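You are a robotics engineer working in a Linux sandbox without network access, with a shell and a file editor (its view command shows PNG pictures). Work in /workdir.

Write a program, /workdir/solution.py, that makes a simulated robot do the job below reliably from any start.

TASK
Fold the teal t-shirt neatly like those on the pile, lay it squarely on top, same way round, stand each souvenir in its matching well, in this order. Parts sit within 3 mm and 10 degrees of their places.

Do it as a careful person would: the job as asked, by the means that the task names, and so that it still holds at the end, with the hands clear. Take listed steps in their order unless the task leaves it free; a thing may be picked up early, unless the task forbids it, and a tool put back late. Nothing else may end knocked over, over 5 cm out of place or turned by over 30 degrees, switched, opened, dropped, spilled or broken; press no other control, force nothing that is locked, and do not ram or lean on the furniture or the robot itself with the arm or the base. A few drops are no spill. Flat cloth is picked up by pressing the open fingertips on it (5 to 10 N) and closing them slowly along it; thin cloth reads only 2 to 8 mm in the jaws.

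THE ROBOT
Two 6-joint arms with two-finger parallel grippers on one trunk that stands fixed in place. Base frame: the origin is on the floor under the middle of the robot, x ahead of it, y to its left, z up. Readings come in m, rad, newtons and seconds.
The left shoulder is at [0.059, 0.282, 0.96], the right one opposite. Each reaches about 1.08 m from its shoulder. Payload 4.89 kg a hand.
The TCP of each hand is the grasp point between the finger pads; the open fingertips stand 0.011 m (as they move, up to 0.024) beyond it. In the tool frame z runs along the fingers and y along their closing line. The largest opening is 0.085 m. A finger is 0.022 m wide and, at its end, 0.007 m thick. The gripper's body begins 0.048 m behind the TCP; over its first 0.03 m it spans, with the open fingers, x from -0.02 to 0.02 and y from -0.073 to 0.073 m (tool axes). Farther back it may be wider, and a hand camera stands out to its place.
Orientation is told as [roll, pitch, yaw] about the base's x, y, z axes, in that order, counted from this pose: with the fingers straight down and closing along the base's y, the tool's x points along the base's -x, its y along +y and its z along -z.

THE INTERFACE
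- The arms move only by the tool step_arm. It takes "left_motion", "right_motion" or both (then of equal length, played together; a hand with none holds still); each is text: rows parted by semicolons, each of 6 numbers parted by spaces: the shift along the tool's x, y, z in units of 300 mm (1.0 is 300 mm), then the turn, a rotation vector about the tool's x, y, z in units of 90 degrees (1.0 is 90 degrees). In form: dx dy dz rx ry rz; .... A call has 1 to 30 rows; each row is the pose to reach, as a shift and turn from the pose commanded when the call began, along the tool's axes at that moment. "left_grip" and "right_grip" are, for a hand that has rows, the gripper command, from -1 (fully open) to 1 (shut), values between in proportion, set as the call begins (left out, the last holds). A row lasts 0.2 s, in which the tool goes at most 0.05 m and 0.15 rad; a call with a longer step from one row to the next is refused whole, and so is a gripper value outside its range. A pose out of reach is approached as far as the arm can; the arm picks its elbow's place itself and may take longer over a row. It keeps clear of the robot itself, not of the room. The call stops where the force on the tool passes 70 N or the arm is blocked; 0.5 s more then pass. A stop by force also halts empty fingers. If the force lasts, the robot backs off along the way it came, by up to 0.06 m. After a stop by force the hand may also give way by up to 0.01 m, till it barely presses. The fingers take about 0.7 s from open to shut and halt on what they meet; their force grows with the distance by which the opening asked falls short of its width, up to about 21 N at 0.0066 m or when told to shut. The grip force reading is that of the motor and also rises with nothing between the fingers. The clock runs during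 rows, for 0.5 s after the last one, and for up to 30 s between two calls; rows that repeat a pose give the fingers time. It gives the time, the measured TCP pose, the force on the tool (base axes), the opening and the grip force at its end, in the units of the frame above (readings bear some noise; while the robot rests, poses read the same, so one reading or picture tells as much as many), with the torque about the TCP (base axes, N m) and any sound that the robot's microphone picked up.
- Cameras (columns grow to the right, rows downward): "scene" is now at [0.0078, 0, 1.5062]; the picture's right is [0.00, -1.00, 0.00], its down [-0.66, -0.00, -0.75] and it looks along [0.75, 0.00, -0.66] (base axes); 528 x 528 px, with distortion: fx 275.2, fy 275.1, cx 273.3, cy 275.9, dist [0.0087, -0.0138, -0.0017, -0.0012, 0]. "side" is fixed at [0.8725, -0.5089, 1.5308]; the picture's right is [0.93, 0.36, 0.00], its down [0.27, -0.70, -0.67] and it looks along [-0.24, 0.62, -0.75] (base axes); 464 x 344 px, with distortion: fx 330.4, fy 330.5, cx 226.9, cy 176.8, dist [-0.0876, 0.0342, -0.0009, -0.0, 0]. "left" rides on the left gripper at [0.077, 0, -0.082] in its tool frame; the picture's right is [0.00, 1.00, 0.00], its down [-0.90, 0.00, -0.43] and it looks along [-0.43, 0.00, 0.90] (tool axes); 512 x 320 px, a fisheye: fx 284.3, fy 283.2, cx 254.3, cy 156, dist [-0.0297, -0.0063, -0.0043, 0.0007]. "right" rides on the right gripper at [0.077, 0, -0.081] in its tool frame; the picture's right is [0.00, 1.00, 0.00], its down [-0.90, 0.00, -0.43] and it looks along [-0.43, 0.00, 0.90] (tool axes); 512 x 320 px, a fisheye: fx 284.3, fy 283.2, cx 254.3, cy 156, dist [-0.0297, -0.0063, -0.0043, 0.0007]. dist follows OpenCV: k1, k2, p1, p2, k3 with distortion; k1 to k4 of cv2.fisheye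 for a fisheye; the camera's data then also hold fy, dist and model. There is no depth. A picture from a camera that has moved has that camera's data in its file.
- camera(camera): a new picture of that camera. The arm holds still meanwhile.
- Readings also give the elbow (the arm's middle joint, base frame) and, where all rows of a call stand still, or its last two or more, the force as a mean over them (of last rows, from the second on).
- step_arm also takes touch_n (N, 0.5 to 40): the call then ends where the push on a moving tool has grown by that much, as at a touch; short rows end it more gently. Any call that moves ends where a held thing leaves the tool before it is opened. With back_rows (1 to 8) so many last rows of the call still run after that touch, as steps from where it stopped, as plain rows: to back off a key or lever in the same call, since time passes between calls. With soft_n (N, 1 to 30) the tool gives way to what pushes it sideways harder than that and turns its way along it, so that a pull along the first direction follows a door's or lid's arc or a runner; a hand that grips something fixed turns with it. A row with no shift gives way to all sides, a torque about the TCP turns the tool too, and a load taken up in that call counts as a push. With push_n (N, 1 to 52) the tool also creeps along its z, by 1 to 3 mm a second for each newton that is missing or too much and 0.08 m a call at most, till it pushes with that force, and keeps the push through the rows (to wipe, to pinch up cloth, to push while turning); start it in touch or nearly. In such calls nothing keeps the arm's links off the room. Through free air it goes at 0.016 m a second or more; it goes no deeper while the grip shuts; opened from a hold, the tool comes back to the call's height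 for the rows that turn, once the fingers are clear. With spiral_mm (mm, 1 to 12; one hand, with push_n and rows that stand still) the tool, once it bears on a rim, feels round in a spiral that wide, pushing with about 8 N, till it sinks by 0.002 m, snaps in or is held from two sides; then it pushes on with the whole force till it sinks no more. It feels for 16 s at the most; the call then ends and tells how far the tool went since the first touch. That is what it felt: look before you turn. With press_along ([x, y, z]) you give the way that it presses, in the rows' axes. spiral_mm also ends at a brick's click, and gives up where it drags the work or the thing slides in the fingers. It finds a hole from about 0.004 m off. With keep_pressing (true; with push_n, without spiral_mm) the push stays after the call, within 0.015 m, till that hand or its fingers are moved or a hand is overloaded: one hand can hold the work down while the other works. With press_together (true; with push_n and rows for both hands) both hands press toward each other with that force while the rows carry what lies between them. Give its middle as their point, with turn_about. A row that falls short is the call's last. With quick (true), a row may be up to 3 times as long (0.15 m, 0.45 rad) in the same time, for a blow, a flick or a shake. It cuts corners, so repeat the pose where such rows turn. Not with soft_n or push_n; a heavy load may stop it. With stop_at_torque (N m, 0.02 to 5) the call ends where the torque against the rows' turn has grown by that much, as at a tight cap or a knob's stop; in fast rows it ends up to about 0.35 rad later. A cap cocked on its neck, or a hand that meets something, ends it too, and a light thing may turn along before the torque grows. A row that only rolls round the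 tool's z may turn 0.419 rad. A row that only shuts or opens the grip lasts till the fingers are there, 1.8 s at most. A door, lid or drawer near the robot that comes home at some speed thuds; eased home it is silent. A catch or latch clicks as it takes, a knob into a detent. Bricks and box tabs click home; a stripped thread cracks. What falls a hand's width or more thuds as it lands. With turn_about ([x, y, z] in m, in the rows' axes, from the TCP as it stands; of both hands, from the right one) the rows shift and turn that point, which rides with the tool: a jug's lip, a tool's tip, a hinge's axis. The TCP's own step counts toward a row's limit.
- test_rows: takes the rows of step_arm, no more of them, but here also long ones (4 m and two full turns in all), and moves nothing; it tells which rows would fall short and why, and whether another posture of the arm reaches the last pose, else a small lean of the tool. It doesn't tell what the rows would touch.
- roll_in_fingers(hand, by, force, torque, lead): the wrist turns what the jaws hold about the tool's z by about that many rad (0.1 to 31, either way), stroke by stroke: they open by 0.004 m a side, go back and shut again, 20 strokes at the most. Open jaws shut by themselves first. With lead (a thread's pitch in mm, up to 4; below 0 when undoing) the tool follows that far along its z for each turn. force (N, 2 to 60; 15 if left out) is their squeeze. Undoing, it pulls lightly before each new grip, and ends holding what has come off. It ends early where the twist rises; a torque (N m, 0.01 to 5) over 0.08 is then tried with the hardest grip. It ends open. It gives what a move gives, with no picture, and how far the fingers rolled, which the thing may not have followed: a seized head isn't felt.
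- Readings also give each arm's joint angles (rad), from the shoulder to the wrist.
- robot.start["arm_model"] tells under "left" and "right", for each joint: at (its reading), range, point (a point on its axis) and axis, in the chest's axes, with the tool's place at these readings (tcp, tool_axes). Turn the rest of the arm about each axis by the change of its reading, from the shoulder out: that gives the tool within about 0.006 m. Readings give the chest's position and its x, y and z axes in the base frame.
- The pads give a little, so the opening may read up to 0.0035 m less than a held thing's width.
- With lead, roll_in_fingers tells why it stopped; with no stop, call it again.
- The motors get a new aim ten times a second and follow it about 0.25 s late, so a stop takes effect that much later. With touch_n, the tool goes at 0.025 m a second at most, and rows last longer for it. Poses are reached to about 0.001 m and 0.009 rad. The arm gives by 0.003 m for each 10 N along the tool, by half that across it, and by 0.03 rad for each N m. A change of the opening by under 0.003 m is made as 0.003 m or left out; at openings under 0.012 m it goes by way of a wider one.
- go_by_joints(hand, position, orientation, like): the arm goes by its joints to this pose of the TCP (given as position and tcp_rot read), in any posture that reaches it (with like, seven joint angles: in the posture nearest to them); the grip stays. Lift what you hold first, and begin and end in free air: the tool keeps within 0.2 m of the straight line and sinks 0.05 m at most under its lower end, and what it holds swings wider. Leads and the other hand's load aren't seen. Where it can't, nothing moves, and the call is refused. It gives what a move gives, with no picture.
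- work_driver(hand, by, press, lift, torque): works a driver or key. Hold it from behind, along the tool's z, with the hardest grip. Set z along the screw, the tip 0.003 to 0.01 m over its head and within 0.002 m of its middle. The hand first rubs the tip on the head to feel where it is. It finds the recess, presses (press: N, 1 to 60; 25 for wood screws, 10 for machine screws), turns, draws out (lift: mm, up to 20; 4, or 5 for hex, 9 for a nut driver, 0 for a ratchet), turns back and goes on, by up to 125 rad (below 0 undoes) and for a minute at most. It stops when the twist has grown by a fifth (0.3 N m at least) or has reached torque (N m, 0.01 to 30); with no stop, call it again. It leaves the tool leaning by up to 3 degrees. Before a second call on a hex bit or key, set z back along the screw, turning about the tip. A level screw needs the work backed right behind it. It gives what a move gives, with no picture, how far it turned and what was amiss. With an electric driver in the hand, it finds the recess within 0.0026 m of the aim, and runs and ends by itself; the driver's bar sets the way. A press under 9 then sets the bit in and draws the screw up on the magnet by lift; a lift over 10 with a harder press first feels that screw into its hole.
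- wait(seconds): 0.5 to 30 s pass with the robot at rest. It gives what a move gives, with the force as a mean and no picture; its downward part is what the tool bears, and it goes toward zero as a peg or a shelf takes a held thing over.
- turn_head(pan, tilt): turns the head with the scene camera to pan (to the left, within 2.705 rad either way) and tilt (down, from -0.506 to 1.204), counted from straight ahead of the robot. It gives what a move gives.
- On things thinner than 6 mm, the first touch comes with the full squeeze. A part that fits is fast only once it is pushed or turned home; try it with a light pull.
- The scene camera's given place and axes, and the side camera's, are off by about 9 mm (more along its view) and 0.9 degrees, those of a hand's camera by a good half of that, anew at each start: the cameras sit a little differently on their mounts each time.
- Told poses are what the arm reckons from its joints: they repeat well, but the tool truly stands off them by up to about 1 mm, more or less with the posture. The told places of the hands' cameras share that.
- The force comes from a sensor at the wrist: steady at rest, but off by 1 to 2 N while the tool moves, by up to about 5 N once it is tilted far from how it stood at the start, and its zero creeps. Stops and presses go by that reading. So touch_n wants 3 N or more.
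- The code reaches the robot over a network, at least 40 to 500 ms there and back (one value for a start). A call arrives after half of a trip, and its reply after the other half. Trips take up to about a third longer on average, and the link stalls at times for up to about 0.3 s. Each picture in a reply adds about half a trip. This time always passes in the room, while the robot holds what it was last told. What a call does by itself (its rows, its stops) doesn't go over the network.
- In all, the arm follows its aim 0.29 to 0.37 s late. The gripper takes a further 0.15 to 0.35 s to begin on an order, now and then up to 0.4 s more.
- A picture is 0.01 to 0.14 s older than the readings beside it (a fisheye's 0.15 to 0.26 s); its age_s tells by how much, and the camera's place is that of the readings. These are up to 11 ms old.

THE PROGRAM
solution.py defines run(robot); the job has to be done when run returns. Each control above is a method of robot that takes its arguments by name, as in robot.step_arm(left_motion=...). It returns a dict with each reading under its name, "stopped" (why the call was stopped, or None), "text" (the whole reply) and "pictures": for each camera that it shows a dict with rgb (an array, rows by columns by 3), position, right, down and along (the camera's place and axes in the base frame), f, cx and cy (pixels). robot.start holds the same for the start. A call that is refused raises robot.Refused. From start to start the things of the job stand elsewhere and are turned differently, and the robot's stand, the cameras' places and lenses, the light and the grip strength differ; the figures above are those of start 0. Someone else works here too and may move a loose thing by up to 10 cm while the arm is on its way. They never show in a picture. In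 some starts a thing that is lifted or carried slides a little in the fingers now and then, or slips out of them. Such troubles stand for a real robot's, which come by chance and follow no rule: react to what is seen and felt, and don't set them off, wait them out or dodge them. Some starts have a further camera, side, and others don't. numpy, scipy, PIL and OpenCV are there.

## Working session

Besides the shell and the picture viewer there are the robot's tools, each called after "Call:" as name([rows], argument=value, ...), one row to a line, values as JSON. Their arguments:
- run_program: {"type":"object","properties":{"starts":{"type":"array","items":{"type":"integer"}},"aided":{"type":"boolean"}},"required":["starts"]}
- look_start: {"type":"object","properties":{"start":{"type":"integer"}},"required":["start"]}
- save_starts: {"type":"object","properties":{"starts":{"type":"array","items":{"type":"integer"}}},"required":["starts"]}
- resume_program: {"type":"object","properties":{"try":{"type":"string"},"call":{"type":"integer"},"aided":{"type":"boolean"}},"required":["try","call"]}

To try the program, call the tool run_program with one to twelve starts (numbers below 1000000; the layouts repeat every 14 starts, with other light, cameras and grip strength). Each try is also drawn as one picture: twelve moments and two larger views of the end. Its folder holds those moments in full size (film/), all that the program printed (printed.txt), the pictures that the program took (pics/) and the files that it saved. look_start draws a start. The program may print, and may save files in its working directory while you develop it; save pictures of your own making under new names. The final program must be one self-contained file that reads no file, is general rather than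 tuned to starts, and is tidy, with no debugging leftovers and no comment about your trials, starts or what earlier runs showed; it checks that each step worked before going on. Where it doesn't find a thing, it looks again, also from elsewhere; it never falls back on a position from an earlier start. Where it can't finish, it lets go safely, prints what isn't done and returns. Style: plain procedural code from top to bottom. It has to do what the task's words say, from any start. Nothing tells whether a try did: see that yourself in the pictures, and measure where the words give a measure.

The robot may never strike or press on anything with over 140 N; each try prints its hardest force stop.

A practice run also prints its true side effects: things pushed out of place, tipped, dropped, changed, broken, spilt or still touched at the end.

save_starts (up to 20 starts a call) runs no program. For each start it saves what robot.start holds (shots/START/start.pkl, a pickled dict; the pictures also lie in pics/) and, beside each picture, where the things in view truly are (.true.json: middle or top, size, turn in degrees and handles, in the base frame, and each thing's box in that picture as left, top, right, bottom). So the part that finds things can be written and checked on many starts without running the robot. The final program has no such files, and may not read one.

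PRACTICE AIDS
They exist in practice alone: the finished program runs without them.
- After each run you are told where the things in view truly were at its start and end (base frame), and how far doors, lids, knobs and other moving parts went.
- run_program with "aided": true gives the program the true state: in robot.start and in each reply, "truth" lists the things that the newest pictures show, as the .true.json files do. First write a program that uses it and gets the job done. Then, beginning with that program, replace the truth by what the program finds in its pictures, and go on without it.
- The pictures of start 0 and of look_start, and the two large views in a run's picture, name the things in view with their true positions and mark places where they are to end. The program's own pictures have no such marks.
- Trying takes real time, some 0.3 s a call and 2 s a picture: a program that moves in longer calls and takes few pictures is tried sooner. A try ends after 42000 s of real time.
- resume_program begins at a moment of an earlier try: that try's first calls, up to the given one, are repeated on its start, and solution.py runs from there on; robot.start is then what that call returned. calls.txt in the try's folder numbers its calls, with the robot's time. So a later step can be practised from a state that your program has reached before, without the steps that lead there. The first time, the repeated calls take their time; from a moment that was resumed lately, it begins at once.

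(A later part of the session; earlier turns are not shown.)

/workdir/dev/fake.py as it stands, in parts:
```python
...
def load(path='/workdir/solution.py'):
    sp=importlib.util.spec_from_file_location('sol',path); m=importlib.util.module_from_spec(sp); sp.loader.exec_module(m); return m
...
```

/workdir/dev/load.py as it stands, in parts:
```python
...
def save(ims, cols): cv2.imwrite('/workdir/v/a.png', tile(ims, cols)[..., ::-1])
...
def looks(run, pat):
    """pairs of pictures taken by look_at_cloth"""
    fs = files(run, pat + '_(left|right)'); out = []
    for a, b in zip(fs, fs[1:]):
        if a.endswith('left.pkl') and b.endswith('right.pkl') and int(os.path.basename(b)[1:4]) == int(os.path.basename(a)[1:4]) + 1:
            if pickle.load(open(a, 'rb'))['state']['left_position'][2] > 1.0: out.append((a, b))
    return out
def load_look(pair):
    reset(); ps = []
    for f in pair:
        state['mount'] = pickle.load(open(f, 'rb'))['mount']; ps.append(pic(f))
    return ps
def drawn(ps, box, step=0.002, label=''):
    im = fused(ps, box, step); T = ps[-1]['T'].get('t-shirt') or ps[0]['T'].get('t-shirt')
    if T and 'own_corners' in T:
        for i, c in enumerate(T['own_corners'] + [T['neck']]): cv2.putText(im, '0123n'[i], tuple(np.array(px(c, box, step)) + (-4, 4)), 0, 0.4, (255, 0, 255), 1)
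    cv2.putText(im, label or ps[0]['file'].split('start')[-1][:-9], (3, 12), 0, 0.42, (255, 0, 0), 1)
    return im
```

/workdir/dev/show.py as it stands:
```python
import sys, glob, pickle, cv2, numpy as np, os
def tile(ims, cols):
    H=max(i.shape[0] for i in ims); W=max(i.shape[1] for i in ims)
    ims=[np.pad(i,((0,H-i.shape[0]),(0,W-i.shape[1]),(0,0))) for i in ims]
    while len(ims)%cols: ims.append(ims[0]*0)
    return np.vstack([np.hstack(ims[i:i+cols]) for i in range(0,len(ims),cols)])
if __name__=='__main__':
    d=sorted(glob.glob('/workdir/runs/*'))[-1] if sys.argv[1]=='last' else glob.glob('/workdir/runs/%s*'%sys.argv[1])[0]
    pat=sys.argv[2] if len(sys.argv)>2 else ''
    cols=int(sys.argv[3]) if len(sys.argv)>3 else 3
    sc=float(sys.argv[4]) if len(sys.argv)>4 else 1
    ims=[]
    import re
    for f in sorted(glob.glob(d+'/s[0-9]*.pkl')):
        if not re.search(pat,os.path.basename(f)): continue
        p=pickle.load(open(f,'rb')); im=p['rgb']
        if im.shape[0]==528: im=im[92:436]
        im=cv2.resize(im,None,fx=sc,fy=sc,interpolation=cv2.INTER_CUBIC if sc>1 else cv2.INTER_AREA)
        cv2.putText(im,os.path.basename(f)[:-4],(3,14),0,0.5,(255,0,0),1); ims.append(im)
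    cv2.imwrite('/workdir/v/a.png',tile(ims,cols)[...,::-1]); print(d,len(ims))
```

View /workdir/v/b.png

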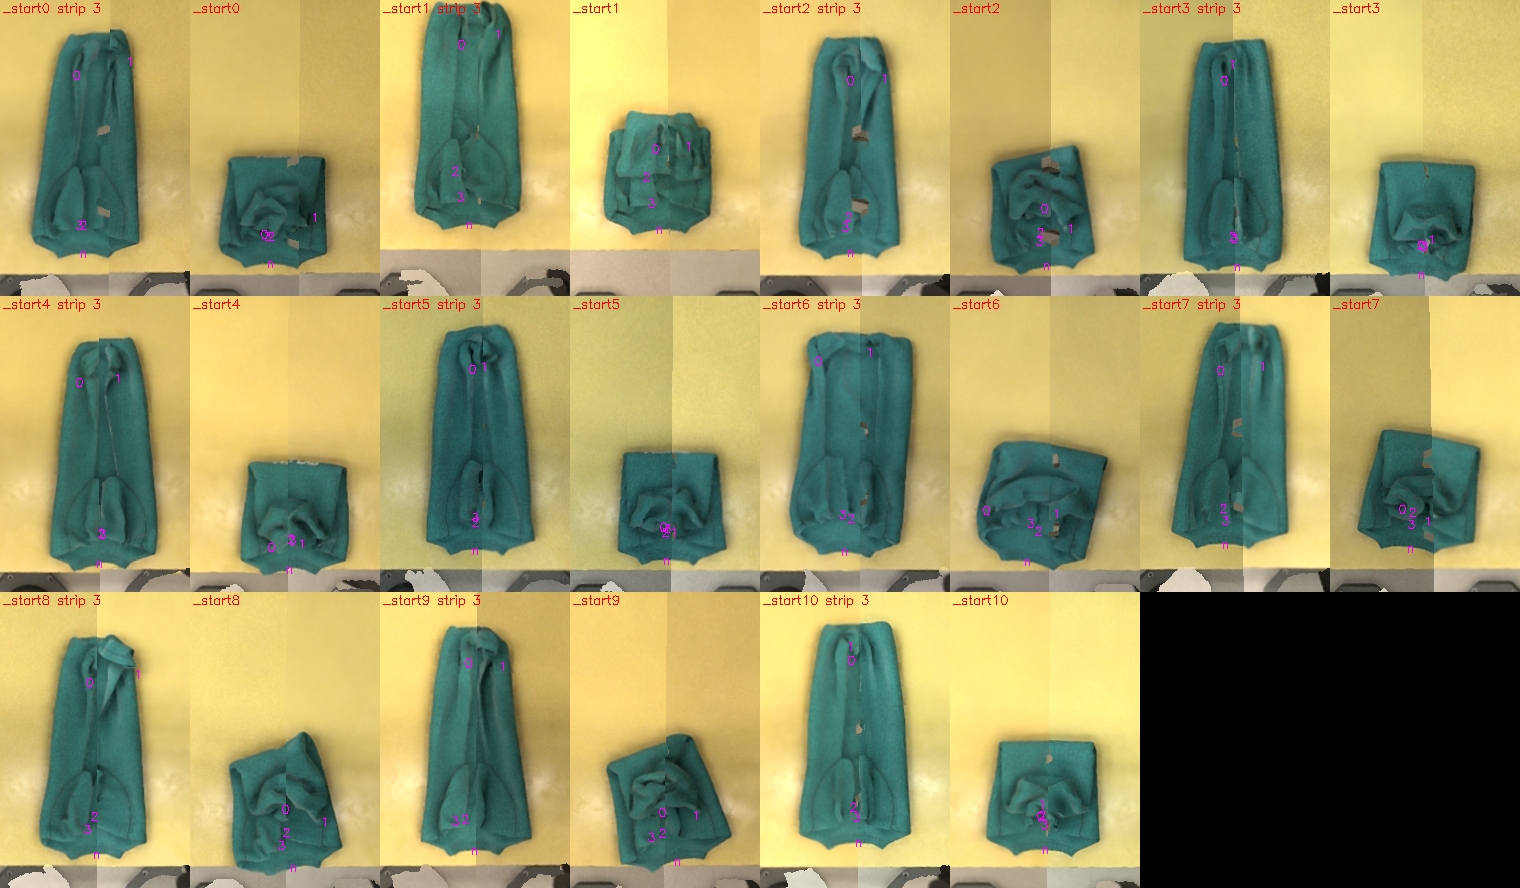

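View /workdir/v/a.png

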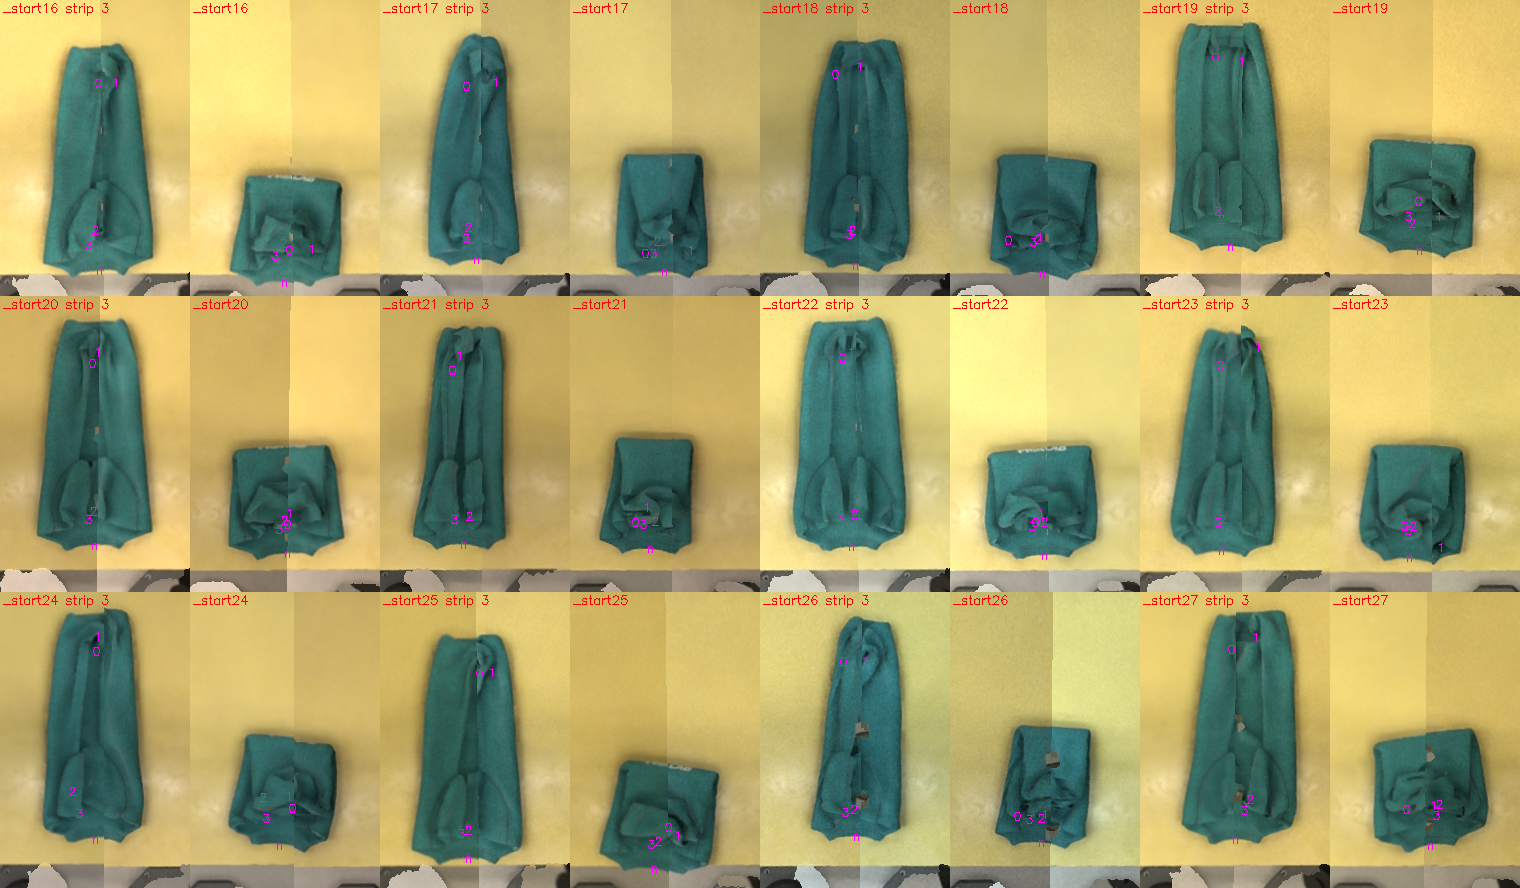

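```bash
cd /workdir; for r in 019 022; do for d in $(ls -d runs/${r}_start* | sort -t t -k3 -n); do echo -n "$(basename $d) "; awk '/== half/{f=1} f&&/ half /{print $0; } f&&/lifted/{print $0; exit}' $d/log.txt | sed -E 's/\[[0-9.]+\|[0-9]+\]//' | tr '\n' ' ' | sed -E 's/half \[[^]]*\] \[[^]]*\]//; s/== half//' | cut -c1-200; echo; done; done; cat old/src019/../../dev/main_019.py 2>/dev/null | head; ls dev; ls runs/019_start16 | head -5
```

```text
019_start16   length 0.4514 0.4013 -0.0557 0.0847 [[0.32, -0.22, -0.92], [0.32, 0.22, -0.92]]  lifted {'left': 0.0052, 'right': 0.0032} 

019_start17   length 0.4476 0.41 -0.0292 0.0752 [[0.38, -0.5, -0.78], [0.27, 0.57, -0.78]]  lifted {'left': 0.0047, 'right': 0.0036} 

019_start18   length 0.4528 0.4127 -0.0768 0.0734 [[0.27, -0.7, -0.67], [0.2, 0.53, -0.83]]  lifted {'left': 0.006, 'right': 0.0027} 

019_start19   length 0.4433 0.3957 -0.0491 0.1214 [[0.35, -0.48, -0.8], [0.37, 0.51, -0.78]]  lifted {'left': 0.0056, 'right': 0.0072} 

019_start20   length 0.447 0.3991 -0.0612 0.0931 [[0.44, -0.3, -0.85], [0.38, 0.26, -0.89]]  lifted {'left': 0.0036, 'right': 0.004} 

019_start21   length 0.4355 0.3971 -0.0511 0.0837 [[0.37, -0.54, -0.75], [0.34, 0.49, -0.8]]  lifted {'left': 0.0063, 'right': 0.0059} 

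019_start22   length 0.4573 0.4051 -0.0631 0.1076 [[0.36, -0.56, -0.75], [0.34, 0.53, -0.78]]  lifted {'left': 0.0044, 'right': 0.0036} 

019_start23   length 0.4472 0.4031 -0.0501 0.0824 [[0.34, -0.6, -0.72], [0.29, 0.52, -0.8]]  lifted {'left': 0.0068, 'right': 0.0087} 

019_start24   length 0.4599 0.3975 -0.0367 0.1107 [[0.42, -0.58, -0.7], [0.35, 0.48, -0.8]]  lifted {'left': 0.0059, 'right': 0.0048} 

019_start25   length 0.4487 0.397 -0.0464 0.1088 [[0.32, -0.22, -0.92], [0.32, 0.22, -0.92]]  lifted {'left': 0.0057, 'right': 0.0036} 

019_start26   length 0.4372 0.3948 -0.0452 0.0736 [[0.5, -0.48, -0.72], [0.34, 0.45, -0.83]]  lifted {'left': 0.0065, 'right': 0.0043} 

019_start27   length 0.4522 0.3972 -0.1133 0.0509 [[0.4, -0.56, -0.72], [0.33, 0.46, -0.83]]  lifted {'left': 0.0064, 'right': 0.0064} 

022_start0   length 0.4458 0.3982 -0.0614 0.084 [[0.41, -0.28, -0.87], [0.35, 0.24, -0.9]]  lifted {'left': 0.004, 'right': 0.0036} 

022_start1   length 0.4408 0.3524 -0.0687 0.1121 [[0.41, -0.28, -0.87], [0.38, 0.26, -0.89]]  lifted {'left': 0.0036, 'right': 0.0027} 

022_start2   length 0.432 0.386 -0.052 0.0948 [[0.35, -0.24, -0.9], [0.32, 0.22, -0.92]]  lifted {'left': 0.0049, 'right': 0.0051} 

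022_start3   length 0.4551 0.4059 -0.0536 0.0967 [[0.32, -0.22, -0.92], [0.32, 0.22, -0.92]]  lifted {'left': 0.0036, 'right': 0.004} 

022_start4   length 0.4474 0.4025 -0.0885 0.0576 [[0.32, -0.22, -0.92], [0.32, 0.22, -0.92]]  lifted {'left': 0.0023, 'right': 0.0034} 

022_start5   length 0.4515 0.4029 -0.0741 0.0799 [[0.41, -0.28, -0.87], [0.35, 0.24, -0.9]]  lifted {'left': 0.0041, 'right': 0.0032} 

022_start6   length 0.4385 0.3935 -0.1189 0.0917 [[0.35, -0.24, -0.9], [0.32, 0.22, -0.92]]  lifted {'left': 0.0048, 'right': 0.0044} 

022_start7   length 0.4416 0.3961 -0.0932 0.0652 [[0.47, -0.32, -0.83], [0.35, 0.24, -0.9]]  lifted {'left': 0.0016, 'right': 0.0027} 

022_start8   length 0.4385 0.3874 -0.0611 0.0893 [[0.32, -0.22, -0.92], [0.32, 0.22, -0.92]]  lifted {'left': 0.0051, 'right': 0.0059} 

022_start9   length 0.4404 0.3948 -0.0464 0.0944 [[0.35, -0.24, -0.9], [0.32, 0.22, -0.92]]  lifted {'left': 0.0035, 'right': 0.004} 

022_start10   length 0.4447 0.3955 -0.0632 0.0932 [[0.41, -0.28, -0.87], [0.35, 0.24, -0.9]]  lifted {'left': 0.0048, 'right': 0.0044} 

022_start11 
build.sh
checks.py
clear0.py
cloth0.py
drift.py
exp1.py
exp2.py
exp3.py
fake.py
fake2.py
first.py
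fold0.py
lib.py
links.py
load.py
looks.py
main_air.py
main_cloth.py
main_full.py
main_pile.py
main_rigid.py
main_rigid2.py
mk.sh
multi.py
neck.py
neck2.py
onpile.py
ready.py
seats.py
show.py
sideview.py
t1.py
t10.py
t11.py
t12.py
t13.py
t14.py
t15.py
t16.py
t17.py
t18.py
t19.py
t2.py
t20.py
t21.py
t22.py
t23.py
t24.py
t25.py
t26.py
t27.py
t28.py
t29.py
t3.py
t30.py
t31.py
t32.py
t33.py
t34.py
t4.py
t5.py
t6.py
t7.py
t8.py
t9.py
top.py
touch.py
vases.pkl
vases.py
zoom.py
calls.txt
film
film.png
log.txt
pics
```

```bash
cd /workdir; cat > dev/t35.py <<'EOF'
exec(open('/workdir/dev/load.py').read())
ims=[]
for r in sys.argv[1].split(','):
  for d in sorted(glob.glob('/workdir/runs/'+r),key=lambda d:(d.split('_start')[0],int(d.split('start')[-1]))):
    run=os.path.basename(d); L=looks(run,'sides')
    if not L: continue
    ims.append(drawn(load_look(L[0]),(0.53,1.15,-0.33,0.3),0.00165,run[3:]))
save(ims,4)
EOF
python3 dev/t35.py '022_*'
```

```text
(no output)
```

View /workdir/v/a.png

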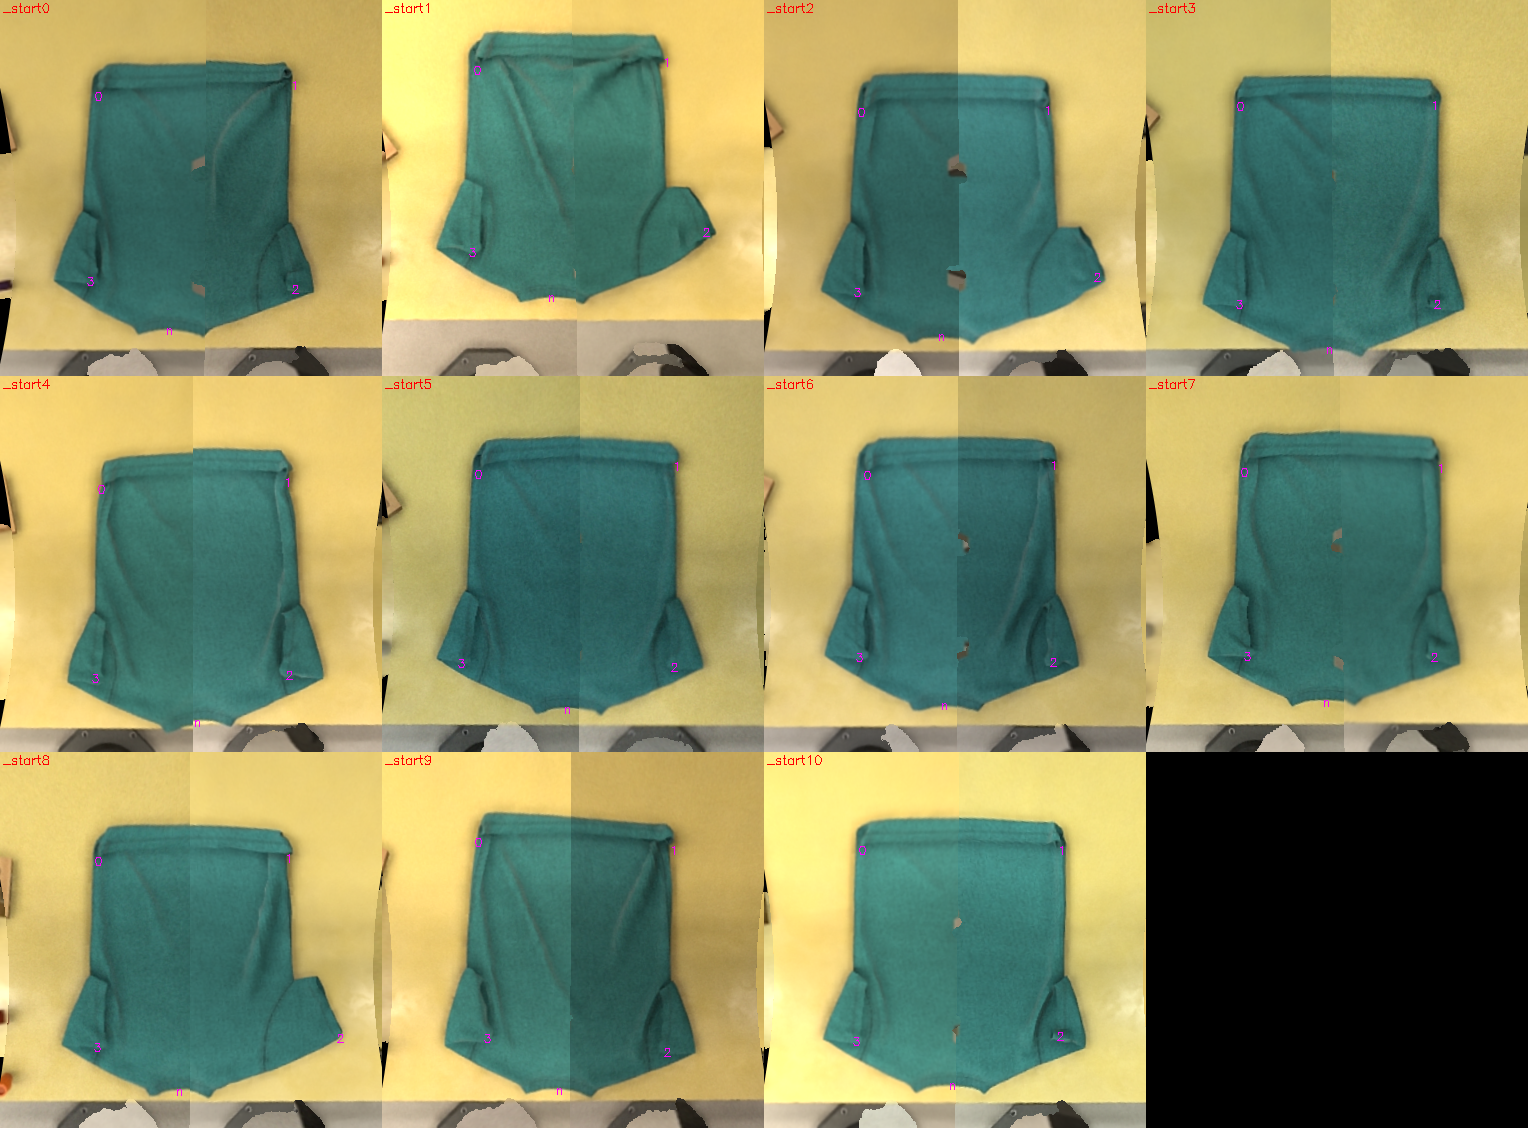

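```bash
cd /workdir; for r in 019 022; do for d in $(ls -d runs/${r}_start* | sort -t t -k3 -n); do echo -n "$(basename $d) "; awk '/== half/{f=1} f&&/press|closed/{print $0} f&&/lifted/{exit}' $d/log.txt | sed -E 's/\[[0-9.]+\|[0-9]+\]//' | python3 -c "
import sys,re
L=sys.stdin.read().split('\n')
print(' | '.join(re.sub(r'(\d+\.\d)\d+',r'\1',l) for l in L if 'press' in l))"; done; done
```

```text
019_start16  press [3.6, 8.5] [-0.7, -0.7] |  press [4.3, 8.4] [-2.0, -0.3] |  press [6.0, 8.6] [-3.1, -0.0]
019_start17  press [10.1, 10.6] [-0.7, -0.7]
019_start18  press [10.2, 6.3] [-0.7, -0.7]
019_start19  press [5.0, 6.3] [-0.7, -0.7] |  press [6.0, 6.4] [-1.5, -1.1]
019_start20  press [4.2, 6.2] [-0.7, -0.7] |  press [4.9, 6.1] [-1.8, -1.1] |  press [6.3, 5.8] [-2.7, -1.6]
019_start21  press [12.0, 7.7] [-0.7, -0.7] |  press [10.6, 8.1] [0.8, -0.6]
019_start22  press [4.9, 4.2] [-0.7, -0.7] |  press [5.6, 5.8] [-1.6, -1.8]
019_start23  press [7.3, 8.8] [-0.7, -0.7]
019_start24  press [4.4, 3.7] [-0.7, -0.7] |  press [5.7, 4.7] [-1.7, -2.0] |  press [5.8, 6.4] [-2.4, -3.0]
019_start25  press [4.4, 5.3] [-0.7, -0.7] |  press [6.2, 6.7] [-1.7, -1.4]
019_start26  press [9.5, 9.6] [-0.7, -0.7]
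019_start27  press [4.7, 5.4] [-0.7, -0.7] |  press [6.5, 7.2] [-1.6, -1.4]
022_start0  press [5.4, 4.3] [-0.7, -0.7] |  press [5.1, 5.4] [-1.4, -1.8]
022_start1  press [5.1, 5.8] [-0.7, -0.7]
022_start2  press [6.3, 11.7] [-0.7, -0.7] |  press [6.5, 10.2] [-1.1, 0.7]
022_start3  press [8.4, 5.4] [-0.7, -0.7]
022_start4  press [10.1, 6.3] [-0.7, -0.7]
022_start5  press [6.0, 5.3] [-0.7, -0.7]
022_start6  press [7.0, 6.1] [-0.7, -0.7]
022_start7  press [9.5, 6.6] [-0.7, -0.7]
022_start8  press [3.8, 11.2] [-0.7, -0.7] |  press [5.5, 10.5] [-1.9, 0.5]
022_start9  press [5.9, 10.7] [-0.7, -0.7]
022_start10  press [6.3, 3.8] [-0.7, -0.7] |  press [6.6, 5.7] [-1.1, -1.9]
022_start11 
```

```bash
cd /workdir; cat dev/t33.py; cat dev/t34.py; cat dev/onpile.py; ls runs/022_start8 | head -80 | tr '\n' ' '
```

```text
exec(open('/workdir/dev/load.py').read())
ims=[]
for run in sys.argv[1].split(','):
    H=looks(run,'half'); L=looks(run,'sides')
    n=int(os.path.basename(H[0][0])[1:4]); L=[l for l in L if int(os.path.basename(l[0])[1:4])<n]
    x=load_look(L[0])[0]['T']['t-shirt']['own_corners'][0][0]
    for l in L[:3]: ims.append(drawn(load_look(l),(x-0.16,x+0.06,-0.22,0.18),0.0008,run[3:]))
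save(ims,3)
exec(open('/workdir/dev/load.py').read())
ims=[]
for d in sorted(glob.glob('/workdir/runs/019_*'))+sorted(glob.glob('/workdir/runs/022_*')):
    run=os.path.basename(d); fs=files(run,'lay-hang_scene')
    if not fs: continue
    p=load_look([fs[0]])[0]; T=p['T'].get('t-shirt'); st=p['state']
    if not T: continue
    L,R=tool_of(st,'left'),tool_of(st,'right'); l,r=L[0]+L[1][:,2]*0.024,R[0]+R[1][:,2]*0.024; m=(l+r)/2; a=unit(l-r); A=np.c_[np.cross(a,UP),a,UP]
    print(run,'w %.3f'%dist(l,r),[np.round((np.array(c)-m)@A*1000).astype(int).tolist() for c in T['own_corners']+[T['neck']]],st['left_grip_width'],st['right_grip_width'])
    c=m-UP*0.11; u,v=project(p,c); s=int(0.19*p['f']/np.linalg.norm(c-p['position']))
    im=cv2.resize(cv2.getRectSubPix(p['rgb'],(2*s,2*s),(float(u),float(v))),(250,250),interpolation=cv2.INTER_CUBIC)
    im=np.clip(im*1.4,0,255).astype(np.uint8); cv2.putText(im,run,(3,12),0,0.42,(255,0,0),1); ims.append(im)
save(ims,6)
"""onpile.py RUNS [pattern]: final top views in the pile's frame with the pile's rectangle"""
exec(open('/workdir/dev/load.py').read())
ims=[]
for r in sys.argv[1].split(','):
  for d in sorted(glob.glob('/workdir/runs/'+r),key=lambda d:(d.split('_start')[0],int(d.split('start')[-1]))):
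    run=os.path.basename(d); fs=files(run,(sys.argv[2] if len(sys.argv)>2 else 'result')+'_right')
    if not fs: continue
    L=[l for l in open(d+'/log.txt') if 'see pile' in l]
    before=[l for l in open(d+'/log.txt').read().split('== lay\n')[0].split('\n') if 'see pile' in l][-1]
    w=np.array(eval(re.search(r'pile (\[.*?\])',before).group(1))); m=re.search(r'err (\[.*?\]) (\S+)',before)
    if m: w=w-np.r_[np.array(eval(m.group(1)))/1000,np.radians(float(m.group(2)))]
    p=load_look([fs[0]])[0]; step=0.001
    a,b=np.mgrid[0.19:-0.19:-step,0.17:-0.17:-step]
    uv=project(p,placed(np.stack([a,b,0*a],-1),w,0.79)).astype(np.float32)
    im=np.clip(cv2.remap(p['rgb'],uv[...,0],uv[...,1],cv2.INTER_CUBIC)*1.25,0,255).astype(np.uint8)
    P=lambda x,y:(int((0.17-y)/step),int((0.19-x)/step))
    cv2.rectangle(im,P(0.122,0.1075),P(-0.122,-0.1075),(255,255,255),1); cv2.rectangle(im,P(0.137,0.1225),P(-0.137,-0.1225),(255,0,0),1)
    T=p['T'].get('t-shirt'); out=[]
    if T:
        for i,c in enumerate(T['own_corners']+[T['neck']]):
            q=spin(-UP*w[2])@(np.array(c)-level(w,0)); out.append(q.round(3).tolist()); cv2.putText(im,'0123n'[i],tuple(np.array(P(*q[:2]))+(-4,4)),0,0.45,(255,0,255),1)
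        print(run,'h0',out[0],'h1',out[1],'n',out[4],'top',T['top_z'])
    cv2.putText(im,run,(3,12),0,0.45,(255,0,0),1); ims.append(im)
save(ims,4)
calls.txt film film.png log.txt pics printed.txt s001_ready_left.pkl s002_ready_right.pkl s003_ready_scene.pkl s004_ready_left.pkl s005_ready_right.pkl s006_ready_left.pkl s007_ready_left.pkl s008_clear_left.pkl s009_clear_left.pkl s010_clear_left.pkl s011_clear_left.pkl s012_clear_left.pkl s013_clear_left.pkl s014_clear_left.pkl s015_clear_left.pkl s016_clear_left.pkl s017_rope_left.pkl s018_rope_right.pkl s019_rope_right.pkl s020_rope_left.pkl s021_rope_right.pkl s022_rope_left.pkl s023_rope_right.pkl s024_spread_left.pkl s025_spread_right.pkl s026_hem_left.pkl s027_hem_right.pkl s028_sides_left.pkl s029_sides_right.pkl s030_sides_left.pkl s031_sides_right.pkl s032_sides_left.pkl s033_sides_right.pkl s034_half_left.pkl s035_half_right.pkl s036_half-trouble_scene.pkl s037_half-trouble_side.pkl s038_over-over_scene.pkl s039_over-over_side.pkl s040_rope_left.pkl s041_rope_right.pkl s042_rope_right.pkl s043_rope_left.pkl s044_rope_right.pkl s045_rope_left.pkl s046_rope_right.pkl s047_spread_left.pkl s048_spread_right.pkl s049_spread_left.pkl s050_spread_right.pkl s051_spread_left.pkl s052_spread_right.pkl s053_spread_left.pkl s054_spread_right.pkl s055_spread_left.pkl s056_spread_right.pkl s057_spread-trouble_scene.pkl s058_spread-trouble_side.pkl s059_over-over_scene.pkl s060_over-over_side.pkl s061_rope_left.pkl s062_rope_right.pkl s063_rope_right.pkl s064_rope_left.pkl s065_rope_right.pkl s066_rope_left.pkl s067_rope-trouble_scene.pkl s068_rope-trouble_side.pkl s069_over-over_scene.pkl s070_over-over_side.pkl s071_rope_left.pkl s072_rope_right.pkl s073_rope_right.pkl s074_rope_left.pkl 
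```

```bash
cd /workdir; grep -E "tips|hem\?|taut|corner|TROUBLE|== " runs/022_start11/log.txt | head -60 | cut -c1-190; cat dev/looks.py; ls runs/022_start11 | grep -E "rope|spread" | head -24 | tr '\n' ' '
```

```text
[0.0|0] == ready
[13.2|29] == clear
[146.8|254] == rope
[155.1|270] corner right [0.775, -0.274, 0.0] [0.7765, -0.2675, 0.0] [-0.2918, -0.9565, 0.0]
[155.1|270]   nearest corner 3 [0.0105, -0.0095, 0.747]
[182.3|715] tips 0.5236
[185.0|720] corner left [0.828, 0.27, 0.0] [0.8312, 0.2652, 0.0] [-0.0972, -0.9953, 0.0]
[185.0|720]   nearest corner 3 [0.0048, -0.0022, 0.743]
[185.0|721] corner right [0.776, -0.251, 0.0] [0.778, -0.25, 0.0] [-0.0882, 0.9961, 0.0]
[185.0|721]   nearest corner 2 [-0.002, 0.018, 0.741]
[197.6|1203] before taut 0.4936 [0.6, -1.4, 1.4] [-1.2, 1.5, 0.2]
[199.3|1262] taut 0.5164 [1.4, -3.0, 1.7] [-1.2, 3.0, 1.2] 0.0035 0.004
[211.5|1586] hem? 0.4628 0.9278 227.16
[211.5|1586] tips 0.4678
[214.5|1600] corner left [0.986, 0.246, 0.0] [0.9817, 0.2353, 0.0] [0.0082, -1.0, 0.0]
[214.5|1600]   nearest corner 3 [0.0023, 0.0077, 0.756]
[214.5|1602] corner right [0.8733, -0.208, 0.0] [0.875, -0.2043, 0.0] [0.6732, 0.7395, 0.0]
[214.5|1602]   nearest corner 1 [0.106, -0.0537, 0.742]
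[232.6|2336] before taut 0.4378 [1.5, -0.9, 1.3] [-1.1, 1.2, 0.8]
[234.4|2402] taut 0.4673 [0.9, -2.8, 1.8] [-1.2, 3.7, 0.9] 0.0045 0.0067
[246.5|2725] hem? 0.4755 0.8299 170.68
[246.5|2725] tips 0.4792
[249.5|2732] corner left [1.005, 0.198, 0.0] [1.0023, 0.1947, 0.0] [0.2753, -0.9614, 0.0]
[249.5|2732]   nearest corner 3 [0.0057, 0.0023, 0.746]
[249.5|2733] corner right [0.8743, -0.263, 0.0] [0.8776, -0.261, 0.0] [0.6888, 0.7249, 0.0]
[249.5|2733]   nearest corner 2 [-0.0046, 0.002, 0.745]
[261.2|3087] before taut 0.4492 [0.7, 0.0, 1.5] [-1.6, 0.6, 0.7]
[263.8|3187] taut 0.5124 [1.0, -2.1, 1.8] [-1.2, 2.5, 0.5] 0.0035 0.0047
[276.0|3519] hem? 0.4603 0.7918 50.8
[276.0|3519] TROUBLE Traceback (most recent call last):
[276.0|3522]   view trouble {'centre': [0.971, -0.076, 0.755], 'top_z': 0.787, 'own_corners': [[0.878, -0.129, 0.746], [0.992, -0.29, 0.758], [0.957, -0.285, 0.741], [0.975, 0.23, 0.744]], '
[276.0|3522] == over
[279.2|3530]   view over {'centre': [0.971, -0.076, 0.755], 'top_z': 0.787, 'own_corners': [[0.878, -0.129, 0.746], [0.992, -0.29, 0.758], [0.957, -0.285, 0.741], [0.975, 0.23, 0.744]], 'lie
[279.2|3530] == rope
[286.9|3564] corner right [0.968, -0.296, 0.0] [0.9568, -0.2912, 0.0] [0.3924, 0.9198, 0.0]
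[286.9|3564]   nearest corner 2 [0.0002, 0.0062, 0.741]
[311.9|4304] tips 0.3905
[315.8|4313] corner left [0.855, 0.306, 0.0] [0.8414, 0.2864, 0.0] [-0.1518, -0.9884, 0.0]
[315.8|4313]   nearest corner 2 [-0.0294, -0.0354, 0.746]
[315.8|4316] corner right [0.8666, -0.0843, 0.0] [0.878, -0.0837, 0.0] [-0.719, 0.695, 0.0]
[315.8|4316]   nearest corner 3 [-0.007, 0.0297, 0.742]
[329.0|4913] before taut 0.3605 [0.4, -0.1, 2.2] [-1.1, 0.7, 0.7]
[331.3|4999] taut 0.4212 [0.9, -1.7, 2.3] [-0.8, 2.3, 0.6] 0.0075 0.0035
[331.3|4999] TROUBLE Traceback (most recent call last):
[331.3|5013]   view trouble {'centre': [0.778, -0.007, 1.109], 'top_z': 1.166, 'own_corners': [[0.778, -0.005, 0.94], [0.789, 0.151, 1.164], [0.785, 0.166, 1.14], [0.775, -0.236, 1.128]], 'l
[331.3|5013] == over
[338.8|5241]   view over {'centre': [0.818, -0.01, 0.759], 'top_z': 0.807, 'own_corners': [[0.743, 0.01, 0.755], [0.861, 0.139, 0.801], [0.806, 0.104, 0.787], [0.807, -0.227, 0.76]], 'lies_o
[338.8|5241] == rope
[346.6|5281] corner right [0.792, -0.246, 0.0] [0.7932, -0.2452, 0.0] [-0.1486, 0.9889, 0.0]
[346.6|5281]   nearest corner 3 [0.0138, 0.0182, 0.76]
[370.9|5821] tips 0.4317
[374.0|5846] corner left [0.846, 0.326, 0.0] [0.8503, 0.2773, 0.0] [-0.0654, -0.9979, 0.0]
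[374.0|5846]   nearest corner 3 [-0.0493, -0.0363, 0.769]
[374.0|5852] corner right [0.8631, -0.1053, 0.0] [0.8503, -0.0957, 0.0] [-0.3181, 0.9481, 0.0]
[374.0|5852]   nearest corner 1 [0.0077, 0.0307, 0.741]
[388.4|6560] before taut 0.4017 [0.4, -7.5, 1.2] [-1.2, 8.7, 0.2]
[389.7|6622] taut 0.3985 [0.5, -7.0, 1.3] [-1.3, 8.2, 0.6] 0.0085 0.0067
[389.7|6622] TROUBLE Traceback (most recent call last):
[389.7|6640]   view trouble {'centre': [0.781, -0.027, 1.127], 'top_z': 1.19, 'own_corners': [[0.714, -0.043, 1.084], [0.774, -0.214, 1.078], [0.778, -0.202, 1.122], [0.743, 0.163, 1.155]], 
[389.7|6640] == over
"""looks.py RUNS PATTERN BOX STEP COLS [slice]"""
exec(open('/workdir/dev/load.py').read())
box=eval(sys.argv[3]); step=float(sys.argv[4]); ims=[]
for r in sys.argv[1].split(','):
    for d in sorted(glob.glob('/workdir/runs/'+r),key=lambda d:(d.split('_start')[0],int(d.split('start')[-1]))):
        L=looks(os.path.basename(d),sys.argv[2])
        if len(sys.argv)>6: L=eval('L['+sys.argv[6]+']')
        for pair in L: ims.append(drawn(load_look(pair),box,step))
save(ims,int(sys.argv[5])); print(len(ims))
s023_rope_left.pkl s024_rope_right.pkl s025_rope_right.pkl s026_rope_left.pkl s027_rope_right.pkl s028_rope_left.pkl s029_rope_right.pkl s030_spread_left.pkl s031_spread_right.pkl s032_spread_left.pkl s033_spread_right.pkl s034_spread_left.pkl s035_spread_right.pkl s036_spread_left.pkl s037_spread_right.pkl s038_spread_left.pkl s039_spread_right.pkl s040_spread-trouble_scene.pkl s041_spread-trouble_side.pkl s044_rope_left.pkl s045_rope_right.pkl s046_rope_right.pkl s047_rope_left.pkl s048_rope_right.pkl 
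```

```bash
cd /workdir; for r in 018 019 022; do for d in $(ls -d runs/${r}_start* | sort -t t -k3 -n); do echo -n "$(basename $d) "; awk '/== laydown|TROUBLE/{exit} /tips|hem\?| taut/{print $0}' $d/log.txt | grep -v before | sed -E 's/\[[0-9.]+\|[0-9]+\]//; s/\[[^]]*\]//g' | tr '\n' ' ' | cut -c1-250; echo; done; done
```

```text
018_start0  tips 0.4921  taut 0.4799   0.004 0.0044  hem? 0.3265 1.025 0.0  taut 0.3243   0.0044 0.0036 

018_start1  tips 0.4977  taut 0.4823   0.0048 0.004  hem? 0.3275 1.0477 0.0  taut 0.3198   0.004 0.0044 

018_start2  tips 0.4806  taut 0.492   0.0043 0.0043  hem? 0.3161 1.0295 0.0  taut 0.3071   0.0041 0.0035 

018_start3  tips 0.5117  taut 0.4957   0.0036 0.0056  hem? 0.3341 1.0579 0.0  taut 0.3379   0.0033 0.0026 

018_start4  tips 0.5138  taut 0.5153   0.0042 0.0042  hem? 0.3215 1.0446 0.0  taut 0.319   0.0046 0.0042 

018_start5  tips 0.5273  taut 0.5244   0.0041 0.0043  hem? 0.3296 1.0265 0.0  taut 0.3228   0.0041 0.0032 

018_start6  tips 0.4853  taut 0.4708   0.004 0.0044  hem? 0.3375 1.0215 0.0  taut 0.3321   0.0036 0.0032 

018_start7  tips 0.5078  taut 0.4829   0.0032 0.0032  hem? 0.3292 1.0104 0.0  taut 0.3274   0.0048 0.0027 

018_start8  tips 0.4989  taut 0.5089   0.0039 0.0043  hem? 0.31 1.0504 0.0  taut 0.3043   0.0039 0.0043 

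018_start9  tips 0.5175  taut 0.4966   0.0035 0.0035  hem? 0.3242 1.035 0.0  taut 0.332   0.0045 0.0032 

018_start10  tips 0.5218  taut 0.507   0.004 0.0036  hem? 0.3343 1.0333 0.0  taut 0.324   0.004 0.0036 

018_start11  tips 0.5249  taut 0.5259   0.004 0.0035  hem? 0.3421 1.0281 0.0  taut 0.3336   0.0045 0.0032 

019_start16  tips 0.5083  taut 0.5061   0.0041 0.0041  hem? 0.3268 1.0174 0.0  taut 0.3161   0.0036 0.0043 

019_start17  tips 0.5172  taut 0.5011   0.004 0.0036  hem? 0.3365 1.0328 0.0  taut 0.3298   0.0032 0.0032 

019_start18  tips 0.5314  taut 0.5147   0.0027 0.0036  hem? 0.3307 1.034 0.0  taut 0.3246   0.0036 0.0032 

019_start19  tips 0.5235  taut 0.5165   0.004 0.0044  hem? 0.3275 1.0317 0.0  taut 0.3151   0.004 0.0036 

019_start20  tips 0.4958  taut 0.4947   0.004 0.0043  hem? 0.3355 1.0352 0.0  taut 0.3212   0.0036 0.004 

019_start21  tips 0.5181  taut 0.4957   0.0053 0.0059  hem? 0.3262 1.0212 0.0  taut 0.3185   0.0035 0.0028 

019_start22  tips 0.4934  taut 0.4949   0.0044 0.004  hem? 0.3334 1.0422 0.0  taut 0.3203   0.004 0.0036 

019_start23  tips 0.5166  taut 0.5026   0.0037 0.0031  hem? 0.3222 1.0313 0.0  taut 0.3343   0.0031 0.0031 

019_start24  tips 0.5016  taut 0.4903   0.0053 0.0044  hem? 0.3306 1.0512 0.0  taut 0.3238   0.0033 0.0035 

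019_start25  tips 0.5152  taut 0.5049   0.0036 0.0033  hem? 0.3419 1.0429 0.0  taut 0.329   0.0033 0.0036 

019_start26  tips 0.508  taut 0.4972   0.004 0.0036  hem? 0.3309 1.0329 0.0  taut 0.3194   0.004 0.0036 

019_start27  tips 0.5123  taut 0.5011   0.0036 0.0044  hem? 0.3198 1.0266 0.0  taut 0.3197   0.006 0.0032 

022_start0  tips 0.4958  taut 0.4924   0.004 0.0048  hem? 0.3254 1.0228 0.0  taut 0.3204   0.004 0.0044 

022_start1  tips 0.492  taut 0.4761   0.0057 0.0036  hem? 0.3214 1.0414 0.0  taut 0.3157   0.004 0.0036 

022_start2  tips 0.4999  taut 0.4875   0.0043 0.0051  hem? 0.3254 1.0314 0.0  taut 0.3098   0.0043 0.0032 

022_start3  tips 0.5181  taut 0.4902   0.0033 0.004  hem? 0.3331 1.0183 0.0  taut 0.3238   0.005 0.0043 

022_start4  tips 0.5104  taut 0.5   0.0046 0.0046  hem? 0.326 1.0343 0.0  taut 0.3165   0.0049 0.0027 

022_start5  tips 0.5193  taut 0.5068   0.0028 0.0043  hem? 0.3336 1.0318 0.0  taut 0.3279   0.0043 0.0043 

022_start6  tips 0.518  taut 0.5089   0.0048 0.0048  hem? 0.325 1.0288 0.0  taut 0.306   0.004 0.004 

022_start7  tips 0.5035  taut 0.4856   0.004 0.0048  hem? 0.3238 1.0186 0.0  taut 0.3178   0.0036 0.0036 

022_start8  tips 0.4836  taut 0.4785   0.0039 0.0023  hem? 0.3153 1.0338 0.0  taut 0.3139   0.0039 0.0035 

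022_start9  tips 0.5192  taut 0.4883   0.0061 0.0045  hem? 0.3309 1.0375 0.0  taut 0.3246   0.004 0.004 

022_start10  tips 0.5198  taut 0.5054   0.0044 0.0044  hem? 0.3363 1.0195 0.0  taut 0.3272   0.0036 0.0036 

022_start11  tips 0.5236  taut 0.5164   0.0035 0.004  hem? 0.4628 0.9278 227.16  tips 0.4678  taut 0.4673   0.0045 0.0067  hem? 0.4755 0.8299 170.68  tips 0.4792  taut 0.5124   0.0035 0.0047  hem? 0.4603 0.7918 50.8 
```

```bash
cd /workdir; cat > dev/t36.py <<'EOF'
exec(open('/workdir/dev/load.py').read())
ims=[]
for run in sys.argv[1].split(','):
    R=looks(run,'rope'); S=looks(run,'spread')
    for l in R[:2]+S[:2]: ims.append(drawn(load_look(l),(0.53,1.15,-0.36,0.34),0.0019,run))
    while len(ims)%4: ims.append(ims[-1]*0)
save(ims,4)
EOF
python3 dev/t36.py 022_start11,018_start11,019_start25,022_start10
```

```text
(no output)
```

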